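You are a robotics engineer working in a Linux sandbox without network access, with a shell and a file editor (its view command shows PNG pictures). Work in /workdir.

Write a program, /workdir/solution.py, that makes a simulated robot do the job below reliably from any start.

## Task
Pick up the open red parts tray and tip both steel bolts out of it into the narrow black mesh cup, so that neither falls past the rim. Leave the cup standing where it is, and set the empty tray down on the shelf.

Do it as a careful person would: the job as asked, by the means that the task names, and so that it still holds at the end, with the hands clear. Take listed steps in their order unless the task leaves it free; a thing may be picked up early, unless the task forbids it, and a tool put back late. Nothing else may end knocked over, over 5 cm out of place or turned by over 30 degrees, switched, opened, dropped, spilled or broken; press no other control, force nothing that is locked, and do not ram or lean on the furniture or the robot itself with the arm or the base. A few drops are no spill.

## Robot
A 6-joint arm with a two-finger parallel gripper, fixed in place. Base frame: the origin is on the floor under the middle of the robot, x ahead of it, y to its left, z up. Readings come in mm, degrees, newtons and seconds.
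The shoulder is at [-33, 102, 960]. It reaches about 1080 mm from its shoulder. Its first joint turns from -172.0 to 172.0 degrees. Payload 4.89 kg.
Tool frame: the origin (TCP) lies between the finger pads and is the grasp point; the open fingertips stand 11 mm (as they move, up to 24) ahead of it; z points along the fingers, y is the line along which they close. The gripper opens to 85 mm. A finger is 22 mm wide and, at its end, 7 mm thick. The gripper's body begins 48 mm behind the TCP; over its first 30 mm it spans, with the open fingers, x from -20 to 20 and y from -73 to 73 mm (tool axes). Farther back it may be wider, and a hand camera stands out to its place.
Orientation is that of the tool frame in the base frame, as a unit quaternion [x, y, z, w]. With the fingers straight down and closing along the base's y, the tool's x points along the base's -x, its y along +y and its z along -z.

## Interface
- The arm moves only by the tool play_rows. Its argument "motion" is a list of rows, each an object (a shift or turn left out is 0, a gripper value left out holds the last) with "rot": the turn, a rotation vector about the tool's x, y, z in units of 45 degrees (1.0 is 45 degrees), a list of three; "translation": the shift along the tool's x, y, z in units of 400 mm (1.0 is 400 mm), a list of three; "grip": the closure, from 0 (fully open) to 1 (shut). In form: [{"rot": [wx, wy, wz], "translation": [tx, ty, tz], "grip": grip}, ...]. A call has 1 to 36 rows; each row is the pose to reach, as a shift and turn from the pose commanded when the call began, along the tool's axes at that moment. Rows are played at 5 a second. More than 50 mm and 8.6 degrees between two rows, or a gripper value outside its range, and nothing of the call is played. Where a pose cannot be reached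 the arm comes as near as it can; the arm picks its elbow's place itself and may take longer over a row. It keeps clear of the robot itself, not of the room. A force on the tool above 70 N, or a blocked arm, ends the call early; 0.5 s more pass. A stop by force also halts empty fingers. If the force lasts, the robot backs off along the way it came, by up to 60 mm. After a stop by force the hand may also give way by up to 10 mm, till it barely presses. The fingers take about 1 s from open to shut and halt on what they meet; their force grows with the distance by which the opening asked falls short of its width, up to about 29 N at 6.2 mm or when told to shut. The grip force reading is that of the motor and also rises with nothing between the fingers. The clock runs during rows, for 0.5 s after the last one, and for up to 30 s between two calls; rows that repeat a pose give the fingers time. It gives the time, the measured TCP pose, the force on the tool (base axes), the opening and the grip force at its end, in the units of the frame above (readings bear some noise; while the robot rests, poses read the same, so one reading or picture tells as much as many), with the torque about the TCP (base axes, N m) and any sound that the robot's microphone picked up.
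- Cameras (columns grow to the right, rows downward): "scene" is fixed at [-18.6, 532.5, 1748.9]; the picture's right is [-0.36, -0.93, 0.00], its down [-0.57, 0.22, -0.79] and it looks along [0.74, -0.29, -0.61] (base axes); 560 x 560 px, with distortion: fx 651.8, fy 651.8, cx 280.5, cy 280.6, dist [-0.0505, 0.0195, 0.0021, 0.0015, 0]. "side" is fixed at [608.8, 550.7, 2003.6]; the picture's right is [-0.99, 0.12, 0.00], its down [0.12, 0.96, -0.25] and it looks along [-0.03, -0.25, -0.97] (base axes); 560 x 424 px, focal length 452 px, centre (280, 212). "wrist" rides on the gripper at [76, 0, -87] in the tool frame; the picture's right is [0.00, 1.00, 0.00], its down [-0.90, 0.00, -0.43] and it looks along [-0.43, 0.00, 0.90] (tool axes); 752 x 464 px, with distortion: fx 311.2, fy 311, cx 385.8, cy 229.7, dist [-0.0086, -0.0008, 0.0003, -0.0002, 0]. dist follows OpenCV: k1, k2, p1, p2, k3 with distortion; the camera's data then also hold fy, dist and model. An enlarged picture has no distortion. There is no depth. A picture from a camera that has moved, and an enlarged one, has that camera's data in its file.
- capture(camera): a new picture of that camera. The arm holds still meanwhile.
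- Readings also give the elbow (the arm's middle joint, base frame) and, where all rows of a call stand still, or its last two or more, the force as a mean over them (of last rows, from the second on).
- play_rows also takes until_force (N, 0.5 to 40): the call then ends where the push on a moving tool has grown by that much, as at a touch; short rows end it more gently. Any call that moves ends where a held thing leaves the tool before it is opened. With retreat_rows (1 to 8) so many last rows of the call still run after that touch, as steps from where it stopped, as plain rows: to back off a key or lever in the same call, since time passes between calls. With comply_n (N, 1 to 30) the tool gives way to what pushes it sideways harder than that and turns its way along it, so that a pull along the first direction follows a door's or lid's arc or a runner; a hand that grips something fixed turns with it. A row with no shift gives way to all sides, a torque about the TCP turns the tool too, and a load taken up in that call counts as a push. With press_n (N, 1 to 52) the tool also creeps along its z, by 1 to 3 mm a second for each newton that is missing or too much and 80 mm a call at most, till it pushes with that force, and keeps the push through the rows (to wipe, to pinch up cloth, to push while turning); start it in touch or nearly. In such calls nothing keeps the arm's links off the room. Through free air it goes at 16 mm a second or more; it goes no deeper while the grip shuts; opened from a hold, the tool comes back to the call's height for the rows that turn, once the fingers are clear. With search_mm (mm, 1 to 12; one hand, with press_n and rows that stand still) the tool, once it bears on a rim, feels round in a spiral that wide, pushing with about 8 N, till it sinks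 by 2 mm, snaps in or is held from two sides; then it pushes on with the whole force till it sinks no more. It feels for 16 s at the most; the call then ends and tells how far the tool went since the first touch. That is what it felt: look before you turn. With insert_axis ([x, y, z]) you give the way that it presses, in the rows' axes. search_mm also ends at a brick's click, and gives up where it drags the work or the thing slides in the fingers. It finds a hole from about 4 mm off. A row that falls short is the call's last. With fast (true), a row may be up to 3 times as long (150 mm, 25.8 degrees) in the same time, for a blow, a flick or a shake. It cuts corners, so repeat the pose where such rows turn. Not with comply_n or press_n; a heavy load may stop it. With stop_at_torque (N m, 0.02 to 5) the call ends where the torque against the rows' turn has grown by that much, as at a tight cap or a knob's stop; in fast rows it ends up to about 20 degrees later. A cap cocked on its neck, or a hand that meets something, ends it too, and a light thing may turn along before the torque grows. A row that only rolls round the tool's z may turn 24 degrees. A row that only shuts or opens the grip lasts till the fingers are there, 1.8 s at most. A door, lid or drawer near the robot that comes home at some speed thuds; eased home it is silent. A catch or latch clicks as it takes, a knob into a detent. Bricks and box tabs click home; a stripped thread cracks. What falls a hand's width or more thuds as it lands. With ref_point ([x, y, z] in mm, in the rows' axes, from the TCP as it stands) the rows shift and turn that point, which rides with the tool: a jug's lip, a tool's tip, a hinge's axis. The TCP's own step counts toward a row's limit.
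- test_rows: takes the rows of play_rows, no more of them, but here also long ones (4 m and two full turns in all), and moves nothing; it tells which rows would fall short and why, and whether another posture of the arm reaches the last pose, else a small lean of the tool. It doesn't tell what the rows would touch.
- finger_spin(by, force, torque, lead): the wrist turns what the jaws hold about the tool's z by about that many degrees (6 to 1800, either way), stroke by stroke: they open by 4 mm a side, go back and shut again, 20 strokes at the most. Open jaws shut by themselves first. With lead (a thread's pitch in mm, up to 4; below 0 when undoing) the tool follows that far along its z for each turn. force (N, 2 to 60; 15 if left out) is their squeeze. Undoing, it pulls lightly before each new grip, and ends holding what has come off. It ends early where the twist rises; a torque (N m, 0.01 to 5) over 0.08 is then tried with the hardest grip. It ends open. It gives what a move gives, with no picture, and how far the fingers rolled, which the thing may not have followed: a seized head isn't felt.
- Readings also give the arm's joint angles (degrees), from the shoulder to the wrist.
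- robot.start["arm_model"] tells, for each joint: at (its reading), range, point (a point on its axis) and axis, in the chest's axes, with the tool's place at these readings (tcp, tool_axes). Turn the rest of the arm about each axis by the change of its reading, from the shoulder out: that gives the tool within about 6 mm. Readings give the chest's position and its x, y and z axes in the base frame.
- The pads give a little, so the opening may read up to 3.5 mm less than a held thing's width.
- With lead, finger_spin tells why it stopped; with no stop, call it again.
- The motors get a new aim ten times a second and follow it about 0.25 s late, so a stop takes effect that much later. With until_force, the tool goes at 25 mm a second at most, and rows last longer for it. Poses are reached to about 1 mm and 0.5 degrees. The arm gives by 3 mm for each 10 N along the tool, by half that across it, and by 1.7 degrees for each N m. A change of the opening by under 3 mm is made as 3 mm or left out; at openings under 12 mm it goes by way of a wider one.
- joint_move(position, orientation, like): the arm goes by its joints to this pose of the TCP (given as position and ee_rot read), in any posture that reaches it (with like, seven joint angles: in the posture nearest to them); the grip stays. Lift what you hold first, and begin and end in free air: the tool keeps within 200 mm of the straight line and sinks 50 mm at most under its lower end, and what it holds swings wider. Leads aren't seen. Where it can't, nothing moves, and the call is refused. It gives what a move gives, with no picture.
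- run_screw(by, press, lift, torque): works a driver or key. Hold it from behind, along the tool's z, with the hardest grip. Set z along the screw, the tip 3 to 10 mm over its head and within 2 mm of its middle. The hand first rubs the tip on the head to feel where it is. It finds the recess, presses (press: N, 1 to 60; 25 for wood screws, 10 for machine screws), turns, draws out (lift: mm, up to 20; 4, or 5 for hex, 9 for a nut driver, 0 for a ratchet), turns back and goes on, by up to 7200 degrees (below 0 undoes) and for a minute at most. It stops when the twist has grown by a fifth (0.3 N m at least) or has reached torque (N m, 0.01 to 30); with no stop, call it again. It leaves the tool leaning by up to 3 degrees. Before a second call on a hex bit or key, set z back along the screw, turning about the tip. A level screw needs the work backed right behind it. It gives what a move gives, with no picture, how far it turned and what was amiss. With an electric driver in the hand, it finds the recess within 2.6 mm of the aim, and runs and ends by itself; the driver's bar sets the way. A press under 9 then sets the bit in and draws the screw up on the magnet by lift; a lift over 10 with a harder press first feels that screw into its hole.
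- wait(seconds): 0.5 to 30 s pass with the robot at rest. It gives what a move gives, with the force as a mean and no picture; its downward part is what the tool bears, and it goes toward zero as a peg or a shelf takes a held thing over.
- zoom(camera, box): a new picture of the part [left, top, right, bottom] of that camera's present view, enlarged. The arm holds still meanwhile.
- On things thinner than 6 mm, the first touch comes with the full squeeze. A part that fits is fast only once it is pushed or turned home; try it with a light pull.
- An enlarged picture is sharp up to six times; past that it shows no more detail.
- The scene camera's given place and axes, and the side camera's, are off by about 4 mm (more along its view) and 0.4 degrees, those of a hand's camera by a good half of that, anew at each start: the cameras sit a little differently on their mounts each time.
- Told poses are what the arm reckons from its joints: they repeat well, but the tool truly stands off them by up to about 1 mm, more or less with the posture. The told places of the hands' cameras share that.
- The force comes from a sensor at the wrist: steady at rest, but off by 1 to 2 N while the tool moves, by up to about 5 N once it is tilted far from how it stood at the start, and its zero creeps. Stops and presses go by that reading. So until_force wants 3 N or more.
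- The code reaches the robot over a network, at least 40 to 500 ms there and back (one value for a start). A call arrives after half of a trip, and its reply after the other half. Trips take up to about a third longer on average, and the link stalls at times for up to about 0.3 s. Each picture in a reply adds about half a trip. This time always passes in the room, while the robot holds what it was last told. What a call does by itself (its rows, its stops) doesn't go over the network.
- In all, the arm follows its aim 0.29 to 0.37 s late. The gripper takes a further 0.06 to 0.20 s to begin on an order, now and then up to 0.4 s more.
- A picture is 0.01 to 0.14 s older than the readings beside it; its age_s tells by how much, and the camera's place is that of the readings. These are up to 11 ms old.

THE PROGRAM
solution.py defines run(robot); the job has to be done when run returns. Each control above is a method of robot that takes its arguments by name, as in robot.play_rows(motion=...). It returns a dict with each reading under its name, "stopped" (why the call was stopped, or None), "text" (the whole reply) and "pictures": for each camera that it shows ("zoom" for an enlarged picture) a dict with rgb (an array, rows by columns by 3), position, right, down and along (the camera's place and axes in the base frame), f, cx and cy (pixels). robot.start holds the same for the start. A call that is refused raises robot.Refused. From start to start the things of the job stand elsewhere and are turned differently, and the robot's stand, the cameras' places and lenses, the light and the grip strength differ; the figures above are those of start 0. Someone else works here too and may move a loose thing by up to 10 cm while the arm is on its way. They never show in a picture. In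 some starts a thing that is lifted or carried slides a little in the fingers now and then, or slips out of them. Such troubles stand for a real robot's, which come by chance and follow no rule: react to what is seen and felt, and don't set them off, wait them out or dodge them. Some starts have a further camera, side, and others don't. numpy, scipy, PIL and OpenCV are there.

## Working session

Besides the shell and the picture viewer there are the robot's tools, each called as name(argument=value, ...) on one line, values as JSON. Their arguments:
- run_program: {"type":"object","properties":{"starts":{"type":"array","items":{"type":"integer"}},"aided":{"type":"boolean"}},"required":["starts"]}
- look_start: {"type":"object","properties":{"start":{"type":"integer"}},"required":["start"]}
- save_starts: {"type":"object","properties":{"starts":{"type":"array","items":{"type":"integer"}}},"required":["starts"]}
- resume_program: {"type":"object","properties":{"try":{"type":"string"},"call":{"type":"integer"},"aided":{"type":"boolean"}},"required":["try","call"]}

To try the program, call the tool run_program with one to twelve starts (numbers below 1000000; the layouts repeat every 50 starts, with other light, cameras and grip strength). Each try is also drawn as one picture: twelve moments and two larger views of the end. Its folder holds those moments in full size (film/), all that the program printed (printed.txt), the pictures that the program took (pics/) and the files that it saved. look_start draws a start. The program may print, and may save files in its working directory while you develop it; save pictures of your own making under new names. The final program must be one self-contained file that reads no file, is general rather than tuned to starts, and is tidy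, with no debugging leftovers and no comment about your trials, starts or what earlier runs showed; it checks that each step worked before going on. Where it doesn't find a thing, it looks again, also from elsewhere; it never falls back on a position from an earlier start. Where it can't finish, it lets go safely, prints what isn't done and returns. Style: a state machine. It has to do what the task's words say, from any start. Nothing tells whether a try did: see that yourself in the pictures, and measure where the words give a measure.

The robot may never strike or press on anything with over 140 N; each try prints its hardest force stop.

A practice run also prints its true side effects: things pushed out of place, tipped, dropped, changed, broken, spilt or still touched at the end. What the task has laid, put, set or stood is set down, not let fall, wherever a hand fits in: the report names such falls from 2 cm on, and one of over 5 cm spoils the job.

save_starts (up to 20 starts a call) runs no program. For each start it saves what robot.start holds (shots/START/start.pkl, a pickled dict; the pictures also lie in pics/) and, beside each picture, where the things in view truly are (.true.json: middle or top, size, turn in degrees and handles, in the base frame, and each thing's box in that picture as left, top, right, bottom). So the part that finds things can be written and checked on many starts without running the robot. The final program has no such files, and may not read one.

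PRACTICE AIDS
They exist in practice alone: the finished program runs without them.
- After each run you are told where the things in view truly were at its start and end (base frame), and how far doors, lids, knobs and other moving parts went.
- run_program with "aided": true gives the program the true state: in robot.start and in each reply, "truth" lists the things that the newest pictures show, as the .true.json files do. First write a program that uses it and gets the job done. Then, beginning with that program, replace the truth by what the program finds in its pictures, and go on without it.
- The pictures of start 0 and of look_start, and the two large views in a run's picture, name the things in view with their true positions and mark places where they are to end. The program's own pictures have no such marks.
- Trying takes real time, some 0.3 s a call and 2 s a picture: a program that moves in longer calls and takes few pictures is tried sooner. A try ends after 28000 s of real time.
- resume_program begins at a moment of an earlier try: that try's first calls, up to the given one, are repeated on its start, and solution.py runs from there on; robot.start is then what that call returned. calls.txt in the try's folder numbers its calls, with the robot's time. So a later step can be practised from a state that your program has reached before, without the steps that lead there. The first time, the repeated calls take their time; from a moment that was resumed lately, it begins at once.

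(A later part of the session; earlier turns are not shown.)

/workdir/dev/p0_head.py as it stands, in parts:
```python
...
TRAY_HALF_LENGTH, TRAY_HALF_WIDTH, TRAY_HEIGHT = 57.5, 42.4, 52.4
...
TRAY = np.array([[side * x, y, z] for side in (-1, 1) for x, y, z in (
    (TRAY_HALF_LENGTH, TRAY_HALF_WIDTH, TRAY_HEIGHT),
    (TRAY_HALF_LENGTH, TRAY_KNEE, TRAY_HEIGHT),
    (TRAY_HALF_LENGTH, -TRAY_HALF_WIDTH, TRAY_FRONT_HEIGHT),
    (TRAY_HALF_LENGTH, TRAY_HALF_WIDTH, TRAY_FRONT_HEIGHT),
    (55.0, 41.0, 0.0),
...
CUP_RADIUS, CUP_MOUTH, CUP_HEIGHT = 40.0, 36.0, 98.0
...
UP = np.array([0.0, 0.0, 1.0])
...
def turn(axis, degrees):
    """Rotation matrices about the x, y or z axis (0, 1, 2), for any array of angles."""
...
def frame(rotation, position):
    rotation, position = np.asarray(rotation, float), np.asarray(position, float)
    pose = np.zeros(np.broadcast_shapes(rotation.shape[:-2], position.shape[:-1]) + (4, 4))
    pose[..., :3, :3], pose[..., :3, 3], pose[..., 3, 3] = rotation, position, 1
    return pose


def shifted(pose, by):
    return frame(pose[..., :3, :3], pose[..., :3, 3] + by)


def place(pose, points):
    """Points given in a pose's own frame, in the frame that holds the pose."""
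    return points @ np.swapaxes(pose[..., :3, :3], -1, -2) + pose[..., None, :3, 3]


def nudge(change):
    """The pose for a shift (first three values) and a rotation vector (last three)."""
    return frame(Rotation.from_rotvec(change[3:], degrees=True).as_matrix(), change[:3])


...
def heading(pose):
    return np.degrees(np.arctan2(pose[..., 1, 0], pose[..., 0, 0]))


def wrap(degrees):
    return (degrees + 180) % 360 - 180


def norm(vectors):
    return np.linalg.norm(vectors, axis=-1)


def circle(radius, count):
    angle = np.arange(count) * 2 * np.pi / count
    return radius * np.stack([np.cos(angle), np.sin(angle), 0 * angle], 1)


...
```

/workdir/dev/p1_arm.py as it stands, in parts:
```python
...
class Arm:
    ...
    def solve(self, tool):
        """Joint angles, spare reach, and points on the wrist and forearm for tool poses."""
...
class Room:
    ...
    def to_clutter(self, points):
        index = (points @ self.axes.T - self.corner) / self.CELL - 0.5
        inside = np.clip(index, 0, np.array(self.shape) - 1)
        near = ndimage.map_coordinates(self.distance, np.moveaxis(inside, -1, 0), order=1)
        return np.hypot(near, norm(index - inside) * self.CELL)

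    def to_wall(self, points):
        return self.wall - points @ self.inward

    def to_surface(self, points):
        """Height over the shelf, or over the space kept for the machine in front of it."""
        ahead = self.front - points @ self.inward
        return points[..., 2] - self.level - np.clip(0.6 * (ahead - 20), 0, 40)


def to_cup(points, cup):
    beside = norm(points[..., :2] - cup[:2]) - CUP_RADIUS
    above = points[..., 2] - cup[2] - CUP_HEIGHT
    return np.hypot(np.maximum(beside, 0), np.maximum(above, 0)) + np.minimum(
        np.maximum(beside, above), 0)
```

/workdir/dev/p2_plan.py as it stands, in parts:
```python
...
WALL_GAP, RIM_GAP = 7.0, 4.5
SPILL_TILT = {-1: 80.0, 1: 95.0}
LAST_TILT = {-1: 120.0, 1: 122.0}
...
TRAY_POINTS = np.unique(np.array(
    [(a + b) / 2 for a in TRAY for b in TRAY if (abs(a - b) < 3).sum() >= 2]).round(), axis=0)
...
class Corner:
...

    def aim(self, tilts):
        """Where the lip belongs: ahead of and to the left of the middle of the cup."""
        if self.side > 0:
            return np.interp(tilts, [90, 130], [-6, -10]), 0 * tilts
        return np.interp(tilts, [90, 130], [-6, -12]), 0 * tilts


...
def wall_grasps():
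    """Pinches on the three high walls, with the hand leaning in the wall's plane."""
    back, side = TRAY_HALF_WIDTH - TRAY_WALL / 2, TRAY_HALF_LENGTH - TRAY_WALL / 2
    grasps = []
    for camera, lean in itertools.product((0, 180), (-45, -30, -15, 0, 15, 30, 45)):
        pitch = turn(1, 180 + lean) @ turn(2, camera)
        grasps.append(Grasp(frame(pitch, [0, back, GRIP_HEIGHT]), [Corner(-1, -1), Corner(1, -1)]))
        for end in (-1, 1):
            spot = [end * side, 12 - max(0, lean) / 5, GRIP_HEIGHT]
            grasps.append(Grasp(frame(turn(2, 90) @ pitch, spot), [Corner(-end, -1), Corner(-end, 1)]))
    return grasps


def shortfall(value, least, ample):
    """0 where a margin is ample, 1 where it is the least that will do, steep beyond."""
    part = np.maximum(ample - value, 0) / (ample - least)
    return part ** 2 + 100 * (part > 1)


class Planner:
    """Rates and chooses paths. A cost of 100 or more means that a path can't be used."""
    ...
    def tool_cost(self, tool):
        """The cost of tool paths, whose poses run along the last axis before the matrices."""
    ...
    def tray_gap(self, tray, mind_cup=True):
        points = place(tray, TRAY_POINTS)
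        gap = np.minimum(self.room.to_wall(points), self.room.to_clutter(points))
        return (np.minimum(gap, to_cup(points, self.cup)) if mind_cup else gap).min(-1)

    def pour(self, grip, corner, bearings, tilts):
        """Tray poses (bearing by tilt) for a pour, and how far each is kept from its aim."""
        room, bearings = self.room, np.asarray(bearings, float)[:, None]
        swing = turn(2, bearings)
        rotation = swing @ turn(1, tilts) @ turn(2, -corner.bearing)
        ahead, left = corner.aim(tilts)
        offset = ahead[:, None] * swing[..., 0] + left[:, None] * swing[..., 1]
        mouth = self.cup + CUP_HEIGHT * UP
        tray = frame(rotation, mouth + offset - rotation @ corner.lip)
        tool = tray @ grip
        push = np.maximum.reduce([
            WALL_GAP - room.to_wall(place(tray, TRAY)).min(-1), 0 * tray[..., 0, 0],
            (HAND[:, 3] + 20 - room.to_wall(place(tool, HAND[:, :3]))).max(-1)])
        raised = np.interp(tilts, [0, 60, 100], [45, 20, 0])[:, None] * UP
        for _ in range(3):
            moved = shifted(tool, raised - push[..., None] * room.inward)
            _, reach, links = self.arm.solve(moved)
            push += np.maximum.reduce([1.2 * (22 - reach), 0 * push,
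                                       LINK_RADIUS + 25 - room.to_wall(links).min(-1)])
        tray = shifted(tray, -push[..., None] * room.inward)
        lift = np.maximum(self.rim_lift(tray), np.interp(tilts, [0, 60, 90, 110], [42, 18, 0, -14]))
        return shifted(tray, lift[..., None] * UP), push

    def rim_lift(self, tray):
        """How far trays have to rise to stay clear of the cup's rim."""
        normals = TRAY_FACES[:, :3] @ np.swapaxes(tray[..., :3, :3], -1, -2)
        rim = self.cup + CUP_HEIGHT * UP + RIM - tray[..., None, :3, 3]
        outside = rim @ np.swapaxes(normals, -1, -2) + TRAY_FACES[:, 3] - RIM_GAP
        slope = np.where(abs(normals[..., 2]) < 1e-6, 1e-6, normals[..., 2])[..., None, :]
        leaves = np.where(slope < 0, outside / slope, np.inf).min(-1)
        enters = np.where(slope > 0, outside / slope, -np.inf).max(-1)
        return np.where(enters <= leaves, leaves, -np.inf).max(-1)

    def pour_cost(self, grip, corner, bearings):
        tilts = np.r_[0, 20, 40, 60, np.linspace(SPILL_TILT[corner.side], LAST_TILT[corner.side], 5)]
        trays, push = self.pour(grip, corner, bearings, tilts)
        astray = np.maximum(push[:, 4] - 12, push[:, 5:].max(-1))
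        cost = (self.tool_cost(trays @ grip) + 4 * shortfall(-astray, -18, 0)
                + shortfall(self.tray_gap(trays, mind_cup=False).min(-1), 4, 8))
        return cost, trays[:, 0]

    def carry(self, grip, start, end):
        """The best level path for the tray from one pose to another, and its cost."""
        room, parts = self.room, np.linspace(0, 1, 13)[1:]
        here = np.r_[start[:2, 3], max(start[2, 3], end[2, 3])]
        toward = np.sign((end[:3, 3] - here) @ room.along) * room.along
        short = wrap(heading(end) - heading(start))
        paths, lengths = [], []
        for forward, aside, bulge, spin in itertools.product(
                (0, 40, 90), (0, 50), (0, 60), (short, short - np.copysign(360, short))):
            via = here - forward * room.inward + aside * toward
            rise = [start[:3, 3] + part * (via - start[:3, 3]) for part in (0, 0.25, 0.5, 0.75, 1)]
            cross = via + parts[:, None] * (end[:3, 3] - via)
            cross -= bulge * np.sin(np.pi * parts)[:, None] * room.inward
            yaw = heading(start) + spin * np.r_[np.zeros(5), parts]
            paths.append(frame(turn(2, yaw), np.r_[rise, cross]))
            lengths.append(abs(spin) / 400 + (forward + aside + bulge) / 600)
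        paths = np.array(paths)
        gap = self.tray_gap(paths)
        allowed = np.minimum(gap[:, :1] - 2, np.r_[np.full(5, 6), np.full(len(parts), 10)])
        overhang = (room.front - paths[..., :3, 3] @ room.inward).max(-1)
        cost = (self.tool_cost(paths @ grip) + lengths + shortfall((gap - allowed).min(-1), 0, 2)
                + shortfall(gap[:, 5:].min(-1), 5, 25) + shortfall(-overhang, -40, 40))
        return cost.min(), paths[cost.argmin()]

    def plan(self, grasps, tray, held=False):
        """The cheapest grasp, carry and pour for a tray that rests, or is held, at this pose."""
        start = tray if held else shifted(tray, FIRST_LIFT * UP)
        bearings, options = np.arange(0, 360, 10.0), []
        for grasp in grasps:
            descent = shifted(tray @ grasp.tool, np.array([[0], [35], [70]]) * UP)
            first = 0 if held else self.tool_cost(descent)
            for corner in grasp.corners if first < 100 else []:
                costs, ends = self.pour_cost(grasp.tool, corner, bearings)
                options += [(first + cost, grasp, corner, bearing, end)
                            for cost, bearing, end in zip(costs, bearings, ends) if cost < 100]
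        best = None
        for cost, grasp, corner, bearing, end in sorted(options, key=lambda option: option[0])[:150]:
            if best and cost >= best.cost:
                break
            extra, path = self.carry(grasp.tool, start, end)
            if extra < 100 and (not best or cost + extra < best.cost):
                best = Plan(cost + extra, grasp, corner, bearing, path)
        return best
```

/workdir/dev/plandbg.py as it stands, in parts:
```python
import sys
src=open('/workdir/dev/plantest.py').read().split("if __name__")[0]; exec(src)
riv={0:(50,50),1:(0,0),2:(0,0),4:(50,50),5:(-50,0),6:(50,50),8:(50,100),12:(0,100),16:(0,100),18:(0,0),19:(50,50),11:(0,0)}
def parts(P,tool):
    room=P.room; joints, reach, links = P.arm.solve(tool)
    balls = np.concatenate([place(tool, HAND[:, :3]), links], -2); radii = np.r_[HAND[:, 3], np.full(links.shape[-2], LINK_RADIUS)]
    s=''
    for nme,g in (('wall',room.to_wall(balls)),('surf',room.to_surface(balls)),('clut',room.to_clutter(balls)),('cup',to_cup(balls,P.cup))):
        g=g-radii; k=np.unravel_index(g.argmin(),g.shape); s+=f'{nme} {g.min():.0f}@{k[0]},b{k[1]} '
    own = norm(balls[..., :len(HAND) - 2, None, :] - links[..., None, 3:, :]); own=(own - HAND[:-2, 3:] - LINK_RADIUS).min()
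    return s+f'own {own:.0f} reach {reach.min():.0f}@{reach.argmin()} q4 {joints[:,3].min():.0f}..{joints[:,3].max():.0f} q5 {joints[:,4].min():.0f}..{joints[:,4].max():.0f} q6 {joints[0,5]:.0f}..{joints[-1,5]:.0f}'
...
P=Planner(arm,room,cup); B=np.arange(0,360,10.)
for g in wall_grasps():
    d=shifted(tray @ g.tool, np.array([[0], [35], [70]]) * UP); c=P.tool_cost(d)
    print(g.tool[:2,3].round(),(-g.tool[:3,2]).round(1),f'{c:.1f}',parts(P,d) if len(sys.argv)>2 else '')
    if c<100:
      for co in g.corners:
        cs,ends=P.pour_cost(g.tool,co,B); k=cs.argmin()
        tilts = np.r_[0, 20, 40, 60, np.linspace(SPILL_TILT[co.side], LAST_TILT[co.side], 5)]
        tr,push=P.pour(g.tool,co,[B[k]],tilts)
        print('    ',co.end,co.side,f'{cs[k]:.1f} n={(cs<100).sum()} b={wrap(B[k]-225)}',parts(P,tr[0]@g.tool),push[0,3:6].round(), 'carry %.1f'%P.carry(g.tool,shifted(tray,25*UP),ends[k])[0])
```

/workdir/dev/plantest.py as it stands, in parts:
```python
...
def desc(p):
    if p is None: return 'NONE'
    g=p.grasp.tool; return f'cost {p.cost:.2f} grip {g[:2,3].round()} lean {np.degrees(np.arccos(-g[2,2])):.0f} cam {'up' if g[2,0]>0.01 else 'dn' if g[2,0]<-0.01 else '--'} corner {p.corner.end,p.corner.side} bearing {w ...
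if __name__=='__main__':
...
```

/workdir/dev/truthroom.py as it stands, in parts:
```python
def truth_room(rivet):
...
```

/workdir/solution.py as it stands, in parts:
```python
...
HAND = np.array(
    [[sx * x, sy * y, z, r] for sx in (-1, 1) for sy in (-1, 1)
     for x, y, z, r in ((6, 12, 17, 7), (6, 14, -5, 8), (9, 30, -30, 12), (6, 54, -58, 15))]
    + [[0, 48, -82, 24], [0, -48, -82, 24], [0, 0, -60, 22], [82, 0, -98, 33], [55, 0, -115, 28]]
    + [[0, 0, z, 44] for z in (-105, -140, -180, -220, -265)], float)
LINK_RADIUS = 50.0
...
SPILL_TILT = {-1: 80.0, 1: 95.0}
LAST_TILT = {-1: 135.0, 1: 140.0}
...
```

```bash
cd /workdir; sed -i 's/np.clip(0.6 \* (ahead - 20), 0, 40)/np.clip(0.6 * (ahead - 20), 0, 25)/' dev/p1_arm.py; python3 - <<'E'
s=open('/workdir/dev/plandbg.py').read()
a=s.index('for g in wall_grasps()')
s=s[:a]+'''rows=[]
for g in wall_grasps():
    d=shifted(tray @ g.tool, np.array([[0], [35], [70]]) * UP); c=P.tool_cost(d)
    for co in g.corners:
        cs,ends=P.pour_cost(g.tool,co,B)
        tilts = np.r_[0, 20, 40, 60, np.linspace(SPILL_TILT[co.side], LAST_TILT[co.side], 5)]
        for k in np.argsort(cs)[:1]:
            tr,push=P.pour(g.tool,co,[B[k]],tilts); cc=P.carry(g.tool,shifted(tray,25*UP),ends[k])[0]
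            rows.append((cs[k]+0.02*min(c,100)+0.02*min(cc,100),f"{g.tool[:2,3].round()} {(-g.tool[:2,2]).round(1)} c{g.tool[2,0]:+.1f} g{c:.1f} ({co.end},{co.side}) p{cs[k]:.1f} c{cc:.1f} b={wrap(B[k]-225)} "+parts(P,tr[0]@g.tool)+f" {push[0,3:8].round()}"+(' || '+parts(P,d) if c>100 and cs[k]<100 else '')))
for r in sorted(rows)[:int(sys.argv[2])]: print(r[1])
'''
open('/workdir/dev/plandbg.py','w').write(s)
E
for i in 0 6 12 16; do echo == $i; python3 dev/plandbg.py $i 8; done
```

```text
== 0
[56.  3.] [0.  0.7] c+0.7 g0.0 (-1,-1) p2.4 c103.3 b=-5.0 wall 26@3,b23 surf 8@8,b31 clut 129@8,b17 cup 53@8,b17 own 17 reach 25@2 q4 57..211 q5 89..129 q6 -55..-34 [64. 23.  7.  3.  3.]
[56.  3.] [0.  0.7] c-0.7 g0.1 (-1,-1) p2.4 c101.9 b=-5.0 wall 20@3,b21 surf 8@8,b31 clut 129@8,b2 cup 53@8,b2 own 43 reach 24@2 q4 57..211 q5 89..129 q6 125..146 [88. 23.  7.  3.  3.]
[-56.   3.] [0.  0.7] c+0.7 g204.9 (1,-1) p2.8 c205.5 b=5.0 wall 40@4,b5 surf 19@8,b31 clut 87@4,b15 cup 53@8,b12 own 92 reach 23@3 q4 33..187 q5 16..90 q6 0..10 [110.  23.   7.   3.   3.] || wall 49@0,b29 surf 25@0,b0 clut 11@2,b19 cup 32@0,b24 own 120 reach -12@2 q4 34..48 q5 59..59 q6 36..36
[56.  6.] [0.  0.5] c-0.5 g0.0 (-1,-1) p106.3 c1.4 b=-5.0 wall 20@2,b21 surf -40@8,b31 clut 125@8,b3 cup 51@8,b3 own 57 reach 24@1 q4 66..226 q5 78..117 q6 117..147 [64. 23.  7.  3.  3.]
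[56.  6.] [0.  0.5] c+0.5 g0.0 (-1,-1) p106.3 c1.9 b=-5.0 wall 37@4,b0 surf -40@8,b31 clut 112@8,b21 cup 51@8,b18 own 46 reach 24@2 q4 66..226 q5 78..117 q6 -63..-33 [64. 23.  7.  3.  3.]
[ 0. 41.] [ 0.7 -0. ] c+0.7 g0.0 (-1,-1) p104.6 c104.7 b=-5.0 wall 32@4,b5 surf -16@8,b31 clut 104@8,b14 cup 39@8,b12 own 102 reach 23@3 q4 33..202 q5 18..82 q6 8..34 [96. 23.  7.  3.  3.]
[ 0. 41.] [ 0.7 -0. ] c-0.7 g0.4 (-1,-1) p105.3 c105.0 b=-15.0 wall 30@4,b10 surf -16@8,b31 clut 109@8,b9 cup 39@8,b7 own 106 reach 23@3 q4 34..210 q5 30..77 q6 -167..-142 [62. 25. 15.  5.  1.]
[-56.   6.] [0.  0.5] c+0.5 g1.3 (1,-1) p105.5 c102.3 b=5.0 wall 37@4,b5 surf -30@8,b31 clut 88@3,b15 cup 51@8,b13 own 98 reach 23@2 q4 46..227 q5 24..89 q6 2..47 [64. 23.  7.  3.  3.]
== 6
[56.  3.] [0.  0.7] c-0.7 g0.8 (-1,-1) p0.6 c107.7 b=-25.0 wall 27@4,b21 surf 24@8,b31 clut 121@8,b4 cup 52@8,b2 own 45 reach 23@3 q4 54..206 q5 107..128 q6 128..148 [103.  14.   4.   0.   0.]
[56.  3.] [0.  0.7] c+0.7 g0.0 (-1,-1) p0.6 c108.5 b=-25.0 wall 57@4,b23 surf 24@8,b31 clut 121@8,b19 cup 52@8,b17 own 19 reach 23@3 q4 54..206 q5 107..128 q6 -52..-32 [103.  14.   4.   0.   0.]
[-56.   3.] [0.  0.7] c+0.7 g0.0 (1,-1) p1.2 c109.9 b=-5.0 wall 34@4,b5 surf 15@8,b31 clut 124@8,b13 cup 52@8,b12 own 80 reach 22@2 q4 32..188 q5 19..93 q6 -3..15 [159.  13.   0.   0.   0.]
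[-56.  12.] [-0.  -0.7] c+0.7 g307.5 (1,1) p1.9 c309.4 b=-15.0 wall 60@3,b23 surf 13@8,b31 clut 113@8,b19 cup 39@8,b18 own 16 reach 20@3 q4 64..209 q5 98..132 q6 -63..-37 [94. 17. 10.  5.  3.] || wall -18@0,b29 surf 25@0,b0 clut -42@0,b27 cup 187@0,b14 own 19 reach -13@2 q4 40..54 q5 126..126 q6 -47..-47
[-56.  12.] [-0.  -0.7] c-0.7 g307.4 (1,1) p1.9 c309.4 b=-15.0 wall 28@3,b21 surf 13@8,b31 clut 113@8,b4 cup 39@8,b3 own 40 reach 20@3 q4 64..209 q5 98..132 q6 117..143 [94. 17. 10.  5.  3.] || wall -18@0,b29 surf 25@0,b10 clut -42@0,b27 cup 187@0,b9 own 45 reach -13@2 q4 40..54 q5 126..126 q6 133..133
[ 0. 41.] [ 0.7 -0. ] c-0.7 g0.4 (-1,-1) p101.4 c1.5 b=-85.0 wall 21@3,b0 surf 6@8,b31 clut 96@8,b31 cup 37@8,b7 own 74 reach 19@0 q4 64..205 q5 47..117 q6 -112..-137 [8. 6. 5. 4. 3.]
[ 0. 41.] [ 0.7 -0. ] c+0.7 g0.0 (-1,-1) p101.4 c203.1 b=-85.0 wall 21@3,b15 surf 6@8,b31 clut 96@8,b31 cup 37@8,b12 own 74 reach 19@0 q4 64..205 q5 47..117 q6 68..43 [8. 6. 5. 4. 3.]
[56. 12.] [-0.  -0.7] c+0.7 g0.8 (-1,1) p103.4 c108.1 b=-5.0 wall 35@4,b5 surf -6@8,b31 clut 113@8,b14 cup 39@8,b13 own 94 reach 22@2 q4 34..194 q5 16..90 q6 0..27 [164.   9.   8.   7.   5.]
== 12
[56.  3.] [0.  0.7] c+0.7 g0.0 (-1,-1) p2.3 c304.8 b=-5.0 wall 40@4,b0 surf 9@8,b31 clut 133@5,b9 cup 53@8,b17 own 21 reach 24@3 q4 55..207 q5 96..128 q6 -50..-33 [83. 22.  7.  2.  2.]
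[56.  3.] [0.  0.7] c-0.7 g0.3 (-1,-1) p2.3 c103.0 b=-5.0 wall 20@3,b21 surf 9@8,b31 clut 133@5,b14 cup 53@8,b2 own 46 reach 26@2 q4 55..207 q5 96..128 q6 130..147 [87. 22.  7.  2.  2.]
[-56.   3.] [0.  0.7] c+0.7 g0.0 (1,-1) p2.4 c105.3 b=5.0 wall 40@4,b5 surf 14@8,b31 clut 73@4,b15 cup 53@8,b12 own 99 reach 23@3 q4 34..192 q5 22..87 q6 3..17 [127.  22.   7.   2.   2.]
[ 0. 41.] [ 0.7 -0. ] c+0.7 g0.0 (-1,-1) p104.0 c105.6 b=-5.0 wall 32@4,b5 surf -15@8,b31 clut 106@8,b14 cup 39@8,b12 own 105 reach 23@3 q4 34..203 q5 24..78 q6 12..36 [108.  22.   7.   2.   2.]
[ 0. 41.] [ 0.7 -0. ] c-0.7 g0.1 (-1,-1) p104.0 c105.9 b=-5.0 wall 32@4,b10 surf -15@8,b31 clut 106@8,b9 cup 39@8,b7 own 105 reach 23@3 q4 34..203 q5 24..78 q6 -168..-144 [108.  22.   7.   2.   2.]
[-56.   6.] [0.  0.5] c+0.5 g0.0 (1,-1) p105.4 c102.8 b=5.0 wall 37@4,b5 surf -33@8,b31 clut 75@3,b15 cup 51@8,b13 own 100 reach 24@2 q4 47..223 q5 31..86 q6 6..44 [63. 22.  7.  2.  2.]
[-56.   6.] [0.  0.5] c-0.5 g0.0 (1,-1) p105.4 c204.0 b=5.0 wall 25@3,b21 surf -33@8,b31 clut 75@3,b0 cup 51@8,b8 own 100 reach 23@2 q4 47..223 q5 31..86 q6 -174..-136 [63. 22.  7.  2.  2.]
[ 0. 41.] [-0.7 -0. ] c+0.7 g205.9 (1,-1) p103.6 c210.8 b=5.0 wall 32@4,b0 surf -13@8,b31 clut 89@0,b24 cup 39@8,b17 own 17 reach 26@2 q4 65..214 q5 94..132 q6 -65..-41 [63. 22.  7.  2.  2.]
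== 16
[-56.   3.] [0.  0.7] c+0.7 g101.1 (1,-1) p0.2 c203.4 b=-95.0 wall 39@8,b19 surf 34@8,b31 clut 46@8,b31 cup 52@8,b12 own 41 reach 22@0 q4 73..186 q5 46..142 q6 77..43 [ 9. -0. -0. -0. -0.] || wall 51@0,b4 surf 25@0,b0 clut 4@0,b28 cup 88@0,b15 own 53 reach 45@2 q4 101..110 q5 134..134 q6 -102..-102
[-56.   3.] [0.  0.7] c-0.7 g101.1 (1,-1) p0.2 c102.1 b=-95.0 wall 39@8,b4 surf 34@8,b31 clut 46@8,b31 cup 52@8,b7 own 41 reach 22@0 q4 73..186 q5 46..142 q6 -103..-137 [ 9. -0. -0. -0. -0.] || wall 51@0,b19 surf 25@0,b10 clut 4@0,b28 cup 88@0,b0 own 53 reach 45@2 q4 101..110 q5 134..134 q6 78..78
[56. 12.] [-0.  -0.7] c+0.7 g462.4 (-1,1) p0.5 c458.7 b=-95.0 wall 45@8,b18 surf 19@8,b31 clut 63@8,b31 cup 39@8,b13 own 49 reach 22@2 q4 83..194 q5 45..138 q6 88..40 [0. 0. 0. 0. 0.] || wall -58@0,b19 surf 25@0,b0 clut 54@0,b23 cup 67@0,b26 own 126 reach -138@2 q4 49..53 q5 51..51 q6 55..55
[56. 12.] [-0.  -0.7] c-0.7 g462.4 (-1,1) p0.5 c458.7 b=-95.0 wall 45@8,b3 surf 19@8,b31 clut 63@8,b31 cup 39@8,b8 own 49 reach 22@2 q4 83..194 q5 45..138 q6 -92..-140 [0. 0. 0. 0. 0.] || wall -58@0,b4 surf 25@0,b10 clut 34@0,b21 cup 65@0,b21 own 126 reach -138@2 q4 49..53 q5 51..51 q6 -125..-125
[56.  3.] [0.  0.7] c-0.7 g442.0 (-1,-1) p0.8 c551.2 b=-45.0 wall 93@4,b21 surf 12@8,b31 clut 99@8,b31 cup 52@8,b2 own 26 reach 23@0 q4 42..204 q5 116..140 q6 147..154 [61.  0. -0. -0. -0.] || wall -62@0,b19 surf 25@0,b10 clut -34@0,b30 cup 125@0,b0 own 53 reach -64@2 q4 82..86 q5 135..135 q6 80..80
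[56.  3.] [0.  0.7] c+0.7 g442.0 (-1,-1) p0.8 c440.0 b=35.0 wall 47@3,b0 surf 10@8,b31 clut 120@0,b29 cup 38@0,b0 own 49 reach 23@3 q4 91..195 q5 32..135 q6 -98..-45 [5. 0. 0. 0. 0.] || wall -62@0,b4 surf 25@0,b0 clut -34@0,b30 cup 125@0,b15 own 52 reach -64@2 q4 82..86 q5 135..135 q6 -100..-100
[-56.  12.] [-0.  -0.7] c-0.7 g310.0 (1,1) p0.9 c418.7 b=-45.0 wall 95@3,b21 surf 14@8,b33 clut 97@8,b31 cup 39@8,b3 own 18 reach 23@0 q4 45..207 q5 119..143 q6 145..147 [65.  0.  0.  0.  0.] || wall 54@0,b4 surf 25@0,b10 clut 27@0,b21 cup -25@0,b21 own 125 reach -40@2 q4 44..48 q5 52..52 q6 -129..-129
[ 0. 41.] [ 0.7 -0. ] c+0.7 g517.3 (-1,-1) p0.9 c510.2 b=-105.0 wall 71@8,b21 surf 8@8,b31 clut 34@8,b31 cup 38@8,b12 own 31 reach 43@0 q4 105..197 q5 47..147 q6 112..45 [-0. -0. -0. -0. -0.] || wall -166@0,b29 surf 25@0,b0 clut 23@0,b19 cup 116@0,b14 own 58 reach -232@2 q4 28..32 q5 100..100 q6 -10..-10
```

```bash
cd /workdir; python3 - <<'E'
s=open('/workdir/dev/p2_plan.py').read()
s=s.replace('(-45, -30, -15, 0, 15, 30, 45)','(-50, -40, -30, -15, 0, 15, 30, 40, 50)')
s=s.replace("SPILL_TILT = {","ENTRY_TILT = 55.0\nSPILL_TILT = {")
a=s.index('    def pour(self'); b=s.index('    def rim_lift')
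s=s[:a]+'''    def stand_off(self, tray, grip, gap):
        """How far trays have to move off the wall to clear it and to stay within reach."""
        room, tool = self.room, tray @ grip
        push = np.maximum.reduce([
            gap - room.to_wall(place(tray, TRAY)).min(-1), np.zeros(tray.shape[:-2]),
            (HAND[:, 3] + 20 - room.to_wall(place(tool, HAND[:, :3]))).max(-1)])
        for _ in range(3):
            _, reach, links = self.arm.solve(shifted(tool, -push[..., None] * room.inward))
            push += np.maximum.reduce([1.2 * (22 - reach), 0 * push,
                                       LINK_RADIUS + 25 - room.to_wall(links).min(-1)])
        return push

    def pour(self, grip, corner, bearings, tilts):
        """Tray poses (bearing by tilt) for a pour, and how far each is kept from its aim."""
        swing = turn(2, np.asarray(bearings, float)[:, None])
        rotation = swing @ corner.tipped(tilts)
        ahead, left = corner.aim(tilts)
        lip = (self.cup + (CUP_HEIGHT + np.interp(tilts, [60, 110], [25, -5]))[:, None] * UP
               + ahead[:, None] * swing[..., 0] + left[:, None] * swing[..., 1])
        tray = frame(rotation, lip - rotation @ corner.lip)
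        push = self.stand_off(tray, grip, WALL_GAP)
        tray = shifted(tray, -push[..., None] * self.room.inward)
        lift = np.maximum(self.rim_lift(tray), np.interp(tilts, [60, 85], [5, -10]))
        return shifted(tray, lift[..., None] * UP), push

'''+s[b:]
s=s.replace('''    def aim(self''','''    def tipped(self, tilts):
        """The tray's rotations when it pours from this corner along the base's x."""
        return turn(1, tilts) @ turn(2, -self.bearing)

    def aim(self''')
a=s.index('    def pour_cost(self'); b=s.index('    def plan(self')
s=s[:a]+'''    def pour_cost(self, grip, corner, bearings):
        tilts = np.r_[ENTRY_TILT, 68, np.linspace(SPILL_TILT[corner.side], LAST_TILT[corner.side], 5)]
        trays, push = self.pour(grip, corner, bearings, tilts)
        astray = np.maximum(push[:, 2] - 16, push[:, 3:].max(-1))
        cost = (self.tool_cost(trays @ grip) + 4 * shortfall(-astray, -16, 0)
                + shortfall(self.tray_gap(trays, mind_cup=False).min(-1), 3, 6))
        return cost, trays[:, 0]

    def carry(self, grip, start, end, corner, bearing, tilt):
        """The best path from a level tray pose to one tipped toward a bearing, and its cost."""
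        room, parts, middle = self.room, np.linspace(0, 1, 15), TRAY_HEIGHT / 2 * UP
        first, last = place(start, middle[None])[0], place(end, middle[None])[0]
        toward = np.sign((last - first) @ room.along) * room.along
        outset = heading(start) + corner.bearing
        short = wrap(bearing - outset)
        crossings, lengths = [], []
        for forward, aside, haste, spin in itertools.product(
                (0, 40, 90), (0, 60), (0.4, 1, 2.5), (short, short - np.copysign(360, short))):
            via = first - forward * room.inward + aside * toward
            progress = np.minimum(parts * haste, 1) if haste > 1 else parts ** (1 / haste)
            rotation = turn(2, outset + spin * parts) @ corner.tipped(tilt * progress)
            crossings.append(frame(rotation, via + parts[:, None] * (last - via) - rotation @ middle))
            lengths.append(abs(spin) / 400 + (forward + aside) / 600)
        cross = np.array(crossings)[:, :-1]
        lowest = place(cross, TRAY)[..., 2].min(-1, keepdims=True)
        cross = shifted(cross, (self.cup[2] + CUP_HEIGHT + 16 - lowest) * UP)
        cross = shifted(cross, -self.stand_off(cross, grip, 15)[..., None] * room.inward)
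        rise = shifted(start, np.arange(4)[:, None] / 4 * (cross[:, :1, :3, 3] - start[:3, 3]))
        paths = np.concatenate([rise, cross, np.tile(end, (len(cross), 1, 1, 1))], 1)
        gap = self.tray_gap(paths[:, :-1])
        overhang = (room.front - place(paths, middle[None])[..., 0, :] @ room.inward).max(-1)
        cost = (self.tool_cost(paths @ grip) + lengths + shortfall(-overhang, -100, 40)
                + shortfall(gap[:, :4].min(-1) - np.minimum(gap[:, 0], 8), -2, 0)
                + shortfall(gap[:, 4:].min(-1), 6, 14))
        return cost.min(), paths[cost.argmin()]

'''+s[b:]
s=s.replace("self.carry(grasp.tool, start, end)","self.carry(grasp.tool, start, end, corner, bearing, ENTRY_TILT)")
open('/workdir/dev/p2_plan.py','w').write(s)
s=open('/workdir/dev/plantest.py').read()
s=s.replace("spin {np.unwrap(heading(p.carry),period=360)[-1]-heading(p.carry)[0]:.0f}","")
open('/workdir/dev/plantest.py','w').write(s)
s=open('/workdir/dev/plandbg.py').read()
s=s.replace("np.r_[0, 20, 40, 60,","np.r_[ENTRY_TILT,68,").replace("ends[k])[0]","ends[k],co,B[k],ENTRY_TILT)[0]").replace('push[0,3:8]','push[0,:5]')
open('/workdir/dev/plandbg.py','w').write(s)
E
python3 dev/plantest.py
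cat > dev/planrand.py <<'E'
import sys
src=open('/workdir/dev/plantest.py').read().split("if __name__")[0]; exec(src)
def layouts(seed,N):
    rng=np.random.default_rng(seed); rooms={}
    while N:
        key=(rng.choice([-50,0,50]),rng.choice([0,50,100]))
        riv=np.array([602,607,0])+key[0]*a+key[1]*n
        if key not in rooms: rooms[key]=truth_room(riv)
        room=rooms[key]; o=(riv@a)*a+room.front*n+918*UP
        ta,ts,yaw=rng.uniform(70,290),rng.uniform(50,210),rng.uniform(-180,180); ca,cs=rng.uniform(200,560),min(rng.uniform(45,235),220)
        tray=frame(turn(2,yaw),o+ta*a+ts*n); cup=o+ca*a+cs*n; pts=place(tray,TRAY_POINTS)
        if norm(cup[:2])>1015 or norm(tray[:2,3])>980 or norm(cup-tray[:3,3])<130 or ca<ta+80 or to_cup(pts,cup).min()<15: continue
        if room.to_wall(pts).min()<2 or room.to_wall(pts).max()>260 or room.to_clutter(pts).min()<4 or room.to_clutter(cup[None]+10*UP)[0]<45: continue
        N-=1; yield (key,round(ta),round(ts),round(wrap(yaw+45)),round(ca),round(cs)),room,tray,cup
if __name__=='__main__':
  cs=[];kinds={}
  for d,room,tray,cup in layouts(int(sys.argv[1]),int(sys.argv[2])):
    t0=time.time(); p=Planner(arm,room,cup).plan(wall_grasps(),tray); cs.append(p.cost if p else 100)
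    if p: k=('B' if abs(p.grasp.tool[0,3])<50 else 'E',p.corner.side); kinds[k]=kinds.get(k,0)+1
    if not p or p.cost>5: print([int(x) for x in d[0]],d[1:],desc(p),round(time.time()-t0,1))
  print(np.percentile(cs,[25,50,75,90]).round(1),np.mean(np.array(cs)>=100),kinds)
E
export OMP_NUM_THREADS=1 OPENBLAS_NUM_THREADS=1; python3 dev/planrand.py 1 60 > /tmp/a.txt & python3 dev/planrand.py 2 60; wait; cat /tmp/a.txt
```

```text
0 cost 1.72 grip [56.  2.] lean 50 cam up corner (-1, -1) bearing -5  cup-wall 40 0.8
1 cost 0.37 grip [-56.   6.] lean 30 cam up corner (1, -1) bearing 45  cup-wall 210 1.1
2 cost 0.10 grip [56. 12.] lean 50 cam up corner (-1, 1) bearing -105  cup-wall 186 0.9
4 cost 0.33 grip [ 0. 41.] lean 50 cam up corner (-1, -1) bearing -105  cup-wall 157 0.7
5 cost 0.17 grip [56. 12.] lean 30 cam up corner (-1, 1) bearing 65  cup-wall 191 0.6
6 cost 1.20 grip [56.  2.] lean 50 cam up corner (-1, -1) bearing -15  cup-wall 57 0.8
8 cost 0.61 grip [56. 12.] lean 50 cam up corner (-1, 1) bearing -95  cup-wall 122 0.4
12 cost 2.09 grip [56.  2.] lean 50 cam up corner (-1, -1) bearing -5  cup-wall 40 0.7
16 cost 1.42 grip [ 0. 41.] lean 50 cam dn corner (1, -1) bearing -35  cup-wall 141 0.3
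18 cost 0.05 grip [56. 12.] lean 50 cam up corner (-1, 1) bearing -85  cup-wall 123 0.8
19 cost 0.23 grip [56. 12.] lean 50 cam up corner (-1, 1) bearing -105  cup-wall 137 0.4
11 cost 1.00 grip [ 0. 41.] lean 50 cam up corner (-1, -1) bearing -85  cup-wall 56 0.6
[50, 0] (190, 69, -25, 310, 218) NONE 0.6
[0.3 0.6 1.  1.8] 0.016666666666666666 {('E', -1): 32, ('E', 1): 12, ('B', -1): 15}
[-50, 100] (214, 197, -7, 350, 115) NONE 0.0
[-50, 0] (163, 98, -38, 285, 220) NONE 0.7
[0.3 0.6 0.9 1.4] 0.03333333333333333 {('B', -1): 14, ('E', -1): 29, ('E', 1): 15}
```

```bash
cd /workdir; cat > dev/p3_see.py <<'E'

# ---------------------------------------------------------------- seeing

CUP = np.concatenate([circle(CUP_RADIUS - 0.3, 32) + z * UP for z in (1.0, CUP_HEIGHT - 2)])
MOUNT_ERROR = {"wrist": np.array([2.5, 2.5, 4, 0.25, 0.25, 0.25]),
               "scene": np.array([4, 4, 8, 0.4, 0.4, 0.4]),
               "side": np.array([4, 4, 8, 0.4, 0.4, 0.4])}


class View:
    """A picture, with maps of how red and how dark it is, and its camera.

    mounts holds, for each camera, the estimate of how far it sits off its told pose.
    """

    def __init__(self, camera, picture, mounts):
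        self.camera, self.mounts = camera, mounts
        self.told = frame(np.array([picture[k] for k in ("right", "down", "along")]).T,
                          picture["position"])
        self.focal = np.array([picture["f"], picture.get("fy", picture["f"])])
        self.centre = np.array([picture["cx"], picture["cy"]])
        self.lens = picture.get("dist", np.zeros(5))
        self.rgb = cv2.GaussianBlur(picture["rgb"].astype(np.float32), (0, 0), 0.7) + 4
        red, green = self.rgb[..., 0], self.rgb[..., 1]
        self.red = np.clip(((red - green) / (red + green) - 0.17) / 0.2, 0, 1)
        self.dark = np.clip(np.log(np.percentile(red, 80) / red) / 1.3, 0, 1)
        self.clear = np.ones_like(red)

    def pose(self, mount=None):
        return self.told @ nudge(self.mounts[self.camera] if mount is None else mount)

    def project(self, points, mount=None):
        pose = self.pose(mount)
        local = (points - pose[:3, 3]) @ pose[:3, :3]
        x, y = np.moveaxis(np.clip(local[..., :2] / np.maximum(local[..., 2:], 1), -2, 2), -1, 0)
        k1, k2, p1, p2, k3 = self.lens
        r2 = np.minimum(x * x + y * y, 2.5)
        gain = 1 + r2 * (k1 + r2 * (k2 + r2 * k3))
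        bent = np.stack([x * gain + 2 * p1 * x * y + p2 * (r2 + 2 * x * x),
                         y * gain + 2 * p2 * x * y + p1 * (r2 + 2 * y * y)], -1)
        return bent * self.focal + self.centre

    def on_plane(self, pixels, height):
        """Where the rays through these pixels meet a level plane."""
        matrix = np.array([[self.focal[0], 0, self.centre[0]], [0, self.focal[1], self.centre[1]],
                           [0, 0, 1]])
        flat = cv2.undistortPoints(np.float64(pixels).reshape(-1, 1, 2), matrix, self.lens)[:, 0]
        pose = self.pose()
        rays = np.c_[flat, np.ones(len(flat))] @ pose[:3, :3].T
        return pose[:3, 3] + rays * (height - pose[2, 3]) / np.minimum(rays[:, 2:], -0.05)

    def scale(self, points):
        """Pixels per mm at these points."""
        return self.focal[0] / np.maximum((points - self.told[:3, 3]) @ self.told[:3, 2], 30)

    @staticmethod
    def sample(image, pixels):
        return ndimage.map_coordinates(image, [pixels[..., 1], pixels[..., 0]], order=1)

    def paint(self, image, points, value, grow=0):
        """Fill the outline of a convex thing in a map."""
        hull = cv2.convexHull(self.project(points).round().astype(np.int32))
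        cv2.fillConvexPoly(image, hull, value)
        if grow:
            cv2.polylines(image, [hull], True, value, int(2 * grow + 1))

    def hide_balls(self, centres, radii):
        """Mark what lies behind these parts of the robot as not seen."""
        ahead = (centres - self.told[:3, 3]) @ self.told[:3, 2] > radii
        for pixel, radius in zip(self.project(centres[ahead]), (radii * self.scale(centres))[ahead]):
            cv2.circle(self.clear, tuple(int(v) for v in pixel), int(radius), 0, -1)


def outline_contrast(view, image, things, margin):
    """How much higher a map is just inside than just outside the outlines of convex things.

    Also gives the part of each outline that is in sight.
    """
    pixels = view.project(things)
    extreme = (pixels @ circle(1, 20)[:, :2].T).argmax(-2)
    hull = np.take_along_axis(pixels, extreme[..., None], -2)
    edge = np.roll(hull, -1, -2) - hull
    length = norm(edge)[..., None]
    out = edge[..., ::-1] * [1, -1] / np.maximum(length, 1e-6)
    out = (out * margin * view.scale(things.mean(-2))[..., None, None])[..., None, :]
    points = hull[..., None, :] + np.array([[0.15], [0.5], [0.85]]) * edge[..., None, :]
    weight = length * view.sample(view.clear, points + out) * view.sample(view.clear, points - out)
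    contrast = view.sample(image, points - out) - view.sample(image, points + out)
    seen = weight.sum((-1, -2))
    return (contrast * weight).sum((-1, -2)) / (seen + 1e-6), seen / (3 * length.sum((-1, -2)) + 1e-6)


def tray_score(view, trays, margin):
    """How well trays at these poses explain a picture. Bright lettering speaks against one."""
    contrast, seen = outline_contrast(view, view.red, place(trays, TRAY), margin)
    grid = np.array(list(itertools.product(np.linspace(-40, 40, 9), np.linspace(-22, 22, 5), [42])))
    pale = np.clip(1 - view.red - 2.5 * view.dark, 0, 1) * view.clear
    lettering = view.sample(pale, view.project(place(trays, grid))).mean(-1)
    return (contrast - 2.5 * lettering) * np.minimum(seen / 0.7, 1)


def cup_score(view, cups):
    """How well cups at these places explain a picture: dark foot, dark rim, bright round them."""
    def darkness(points):
        pixels = view.project(cups[..., None, :] + points)
        weight = view.sample(view.clear, pixels)
        value = (view.sample(view.dark * (1 - view.red), pixels) * weight).sum(-1)
        return value / (weight.sum(-1) + 1e-6), weight.mean(-1)

    foot, foot_seen = darkness(np.r_[circle(33, 16), circle(15, 6)] + 4 * UP)
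    rim, rim_seen = darkness(circle(38, 24) + (CUP_HEIGHT - 3) * UP)
    about = (darkness(circle(47, 24) + (CUP_HEIGHT - 3) * UP)[0] + darkness(circle(48, 24) + 4 * UP)[0]) / 2
    outline, _ = outline_contrast(view, view.dark, cups[..., None, :] + CUP[::2] * [0.95, 0.95, 1], 2)
    wide, _ = outline_contrast(view, view.dark, cups[..., None, :] + CUP[::2] * [1.04, 1.04, 1], 4)
    return ((foot + rim - 2 * about + wide + 0 * outline) / 2) * np.minimum((foot_seen + rim_seen) / 1.4, 1)


def spots(view, mask, height, spacing):
    """Points of a level plane, on a grid, that show in a mask."""
    pixels = np.argwhere(mask & (view.clear > 0))[:, ::-1]
    if not len(pixels):
        return np.zeros((0, 3))
    points = view.on_plane(pixels, height)
    points = points[(norm(points[:, :2]) < 1300) & (abs(points[:, 2] - height) < 1)]
    return np.c_[np.unique((points[:, :2] / spacing).round(), axis=0) * spacing,
                 np.zeros(len(np.unique((points[:, :2] / spacing).round(), axis=0)))] + height * UP


def filled(view, mask, place_, radius):
    """The pixels round which a mask is mostly set, out to that many mm."""
    size = int(2 * radius * view.scale(place_)) | 1
    return cv2.blur(np.float32(mask), (size, size))


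def guess_trays(view, level):
    """Likely tray poses in one picture, the best first, with their scores."""
    places = spots(view, view.red > 0.5, level + 30, 6)
    around = view.sample(view.red, view.project(places[:, None] + circle(30, 12))).mean(-1)
    beyond = view.sample(view.red, view.project(places[:, None] + circle(85, 12))).mean(-1)
    places = places[np.argsort(beyond - around)[:300]] - 30 * UP
    if not len(places):
        return []
    trays = frame(turn(2, np.arange(0, 360, 12.0))[:, None], places).reshape(-1, 4, 4)
    scores = tray_score(view, trays, 5)
    return list(zip(scores, trays))
E
cat > /tmp/a.py <<'E'
import pickle,json,time
exec(''.join(open(f'/workdir/dev/{n}.py').read() for n in ('p0_head','p1_arm','p3_see')))
for i in range(20):
    st=pickle.load(open(f'/workdir/shots/{i}/start.pkl','rb'))
    th={t['name']:t for t in json.load(open(f'/workdir/shots/{i}/pics/000_scene.true.json'))['things']}
    mounts={k:np.zeros(6) for k in MOUNT_ERROR}; v=View('scene',st['pictures']['scene'],mounts); t0=time.time()
    tt=np.array(th['red parts tray']['centre'])-26*UP; tc=np.array(th['pen pot']['centre'])-49*UP
    G=[];C=[]
    for lv in range(720,1121,50):
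        g=guess_trays(v,lv); G+=[(s,T,norm(v.project(T[:3,3])-v.project(tt))<15) for s,T in g]
        P=spots(v,v.dark*(1-v.red)>0.7,lv+4,4)-4*UP
        k=v.sample(v.dark,v.project(P[:,None]+circle(28,8))).mean(-1)-v.sample(v.dark,v.project(P[:,None]+circle(55,12))).mean(-1)
        P=P[np.argsort(-k)[:1500]]; s=cup_score(v,P); C+=list(zip(s,P,norm(v.project(P)-v.project(tc))<15))
    b=max(G,key=lambda x:x[0]); o=max([x for x in G if not x[2]],key=lambda x:x[0])
    c=max(C,key=lambda x:x[0]); oc=max([x for x in C if not x[2]],key=lambda x:x[0])
    print(i,'tray %.2f'%b[0],(b[1][:3,3]-tt).round(),round(wrap(heading(b[1])-th['red parts tray']['yaw'])),'other %.2f'%o[0],'| cup %.2f'%c[0],(c[1]-tc).round(),'other %.2f'%oc[0],oc[1].round(),round(time.time()-t0,1))
E
python3 /tmp/a.py
```

```text
0 tray 0.97 [ 2. -7.  2.] 0 other 0.71 | cup 0.88 [ 3. -6.  2.] other 0.50 [484. 200. 920.] 8.1
1 tray 0.90 [ 6. -5.  2.] -3 other 0.62 | cup 0.90 [ 1. -4.  2.] other 0.41 [ 544.  368. 1120.] 8.2
2 tray 0.80 [-4.  3.  2.] 5 other 0.67 | cup 0.96 [-7.  1.  2.] other 0.31 [ 412.  428. 1120.] 8.2
3 tray 0.89 [5. 6. 2.] -5 other 0.50 | cup 0.98 [3. 6. 2.] other 0.42 [ 800. -136.  820.] 7.3
4 tray 0.86 [12.  0.  2.] 2 other 0.67 | cup 0.78 [-36.   6.  52.] other 0.39 [ 692. -452.  820.] 7.1
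5 tray 0.96 [-13. -11.   2.] 4 other 0.73 | cup 0.98 [-12. -10.   2.] other 0.71 [644. 328. 920.] 7.8
6 tray 1.00 [6. 8. 2.] 2 other 0.59 | cup 0.88 [7. 6. 2.] other 0.53 [456.  48. 970.] 7.2
7 tray 0.94 [2. 3. 2.] 2 other 0.59 | cup 0.90 [6. 3. 2.] other 0.35 [876. -72. 920.] 7.2
8 tray 0.91 [  2. -14.   2.] 1 other 0.66 | cup 0.89 [ 2. -8.  2.] other 0.36 [444. 368. 970.] 7.7
9 tray 0.79 [ 19. -26. -48.] 5 other 0.57 | cup 0.98 [-13.   7.   2.] other 0.51 [ 488. -892. 1020.] 7.0
10 tray 0.83 [ 4. -7.  2.] 5 other 0.75 | cup 0.93 [10. -2.  2.] other 0.39 [1032.   20.  970.] 8.0
11 tray 0.97 [ 7. -8.  2.] 3 other 0.65 | cup 0.88 [  7. -13.   2.] other 0.43 [ 828. -512.  870.] 7.0
12 tray 0.84 [12. -9.  2.] 5 other 0.59 | cup 0.91 [  9. -10.   2.] other 0.39 [ 512. -168. 1020.] 7.9
13 tray 0.90 [ 0. -7.  2.] -1 other 0.62 | cup 0.92 [-2. -5.  2.] other 0.49 [ 36. 144. 920.] 8.0
14 tray 0.87 [2. 1. 2.] 3 other 0.59 | cup 0.98 [-3.  1.  2.] other 0.48 [ 604.  -20. 1070.] 7.9
15 tray 0.99 [7. 8. 2.] 1 other 0.70 | cup 0.94 [8. 8. 2.] other 0.39 [ 856.  260. 1120.] 7.9
16 tray 0.86 [ 6. 11.  2.] 6 other 0.52 | cup 0.90 [7. 6. 2.] other 0.48 [ 612.  516. 1120.] 7.9
17 tray 0.82 [1. 5. 2.] -175 other 0.63 | cup 0.94 [-3.  3.  2.] other 0.37 [ 808.  272. 1120.] 7.7
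18 tray 0.83 [ 14. -19.   2.] -5 other 0.66 | cup 0.98 [ 11. -13.   2.] other 0.51 [852. 212. 970.] 7.5
19 tray 0.94 [-1.  0.  2.] 6 other 0.56 | cup 1.01 [-3.  1.  2.] other 0.39 [ 792.   32. 1120.] 7.2
```

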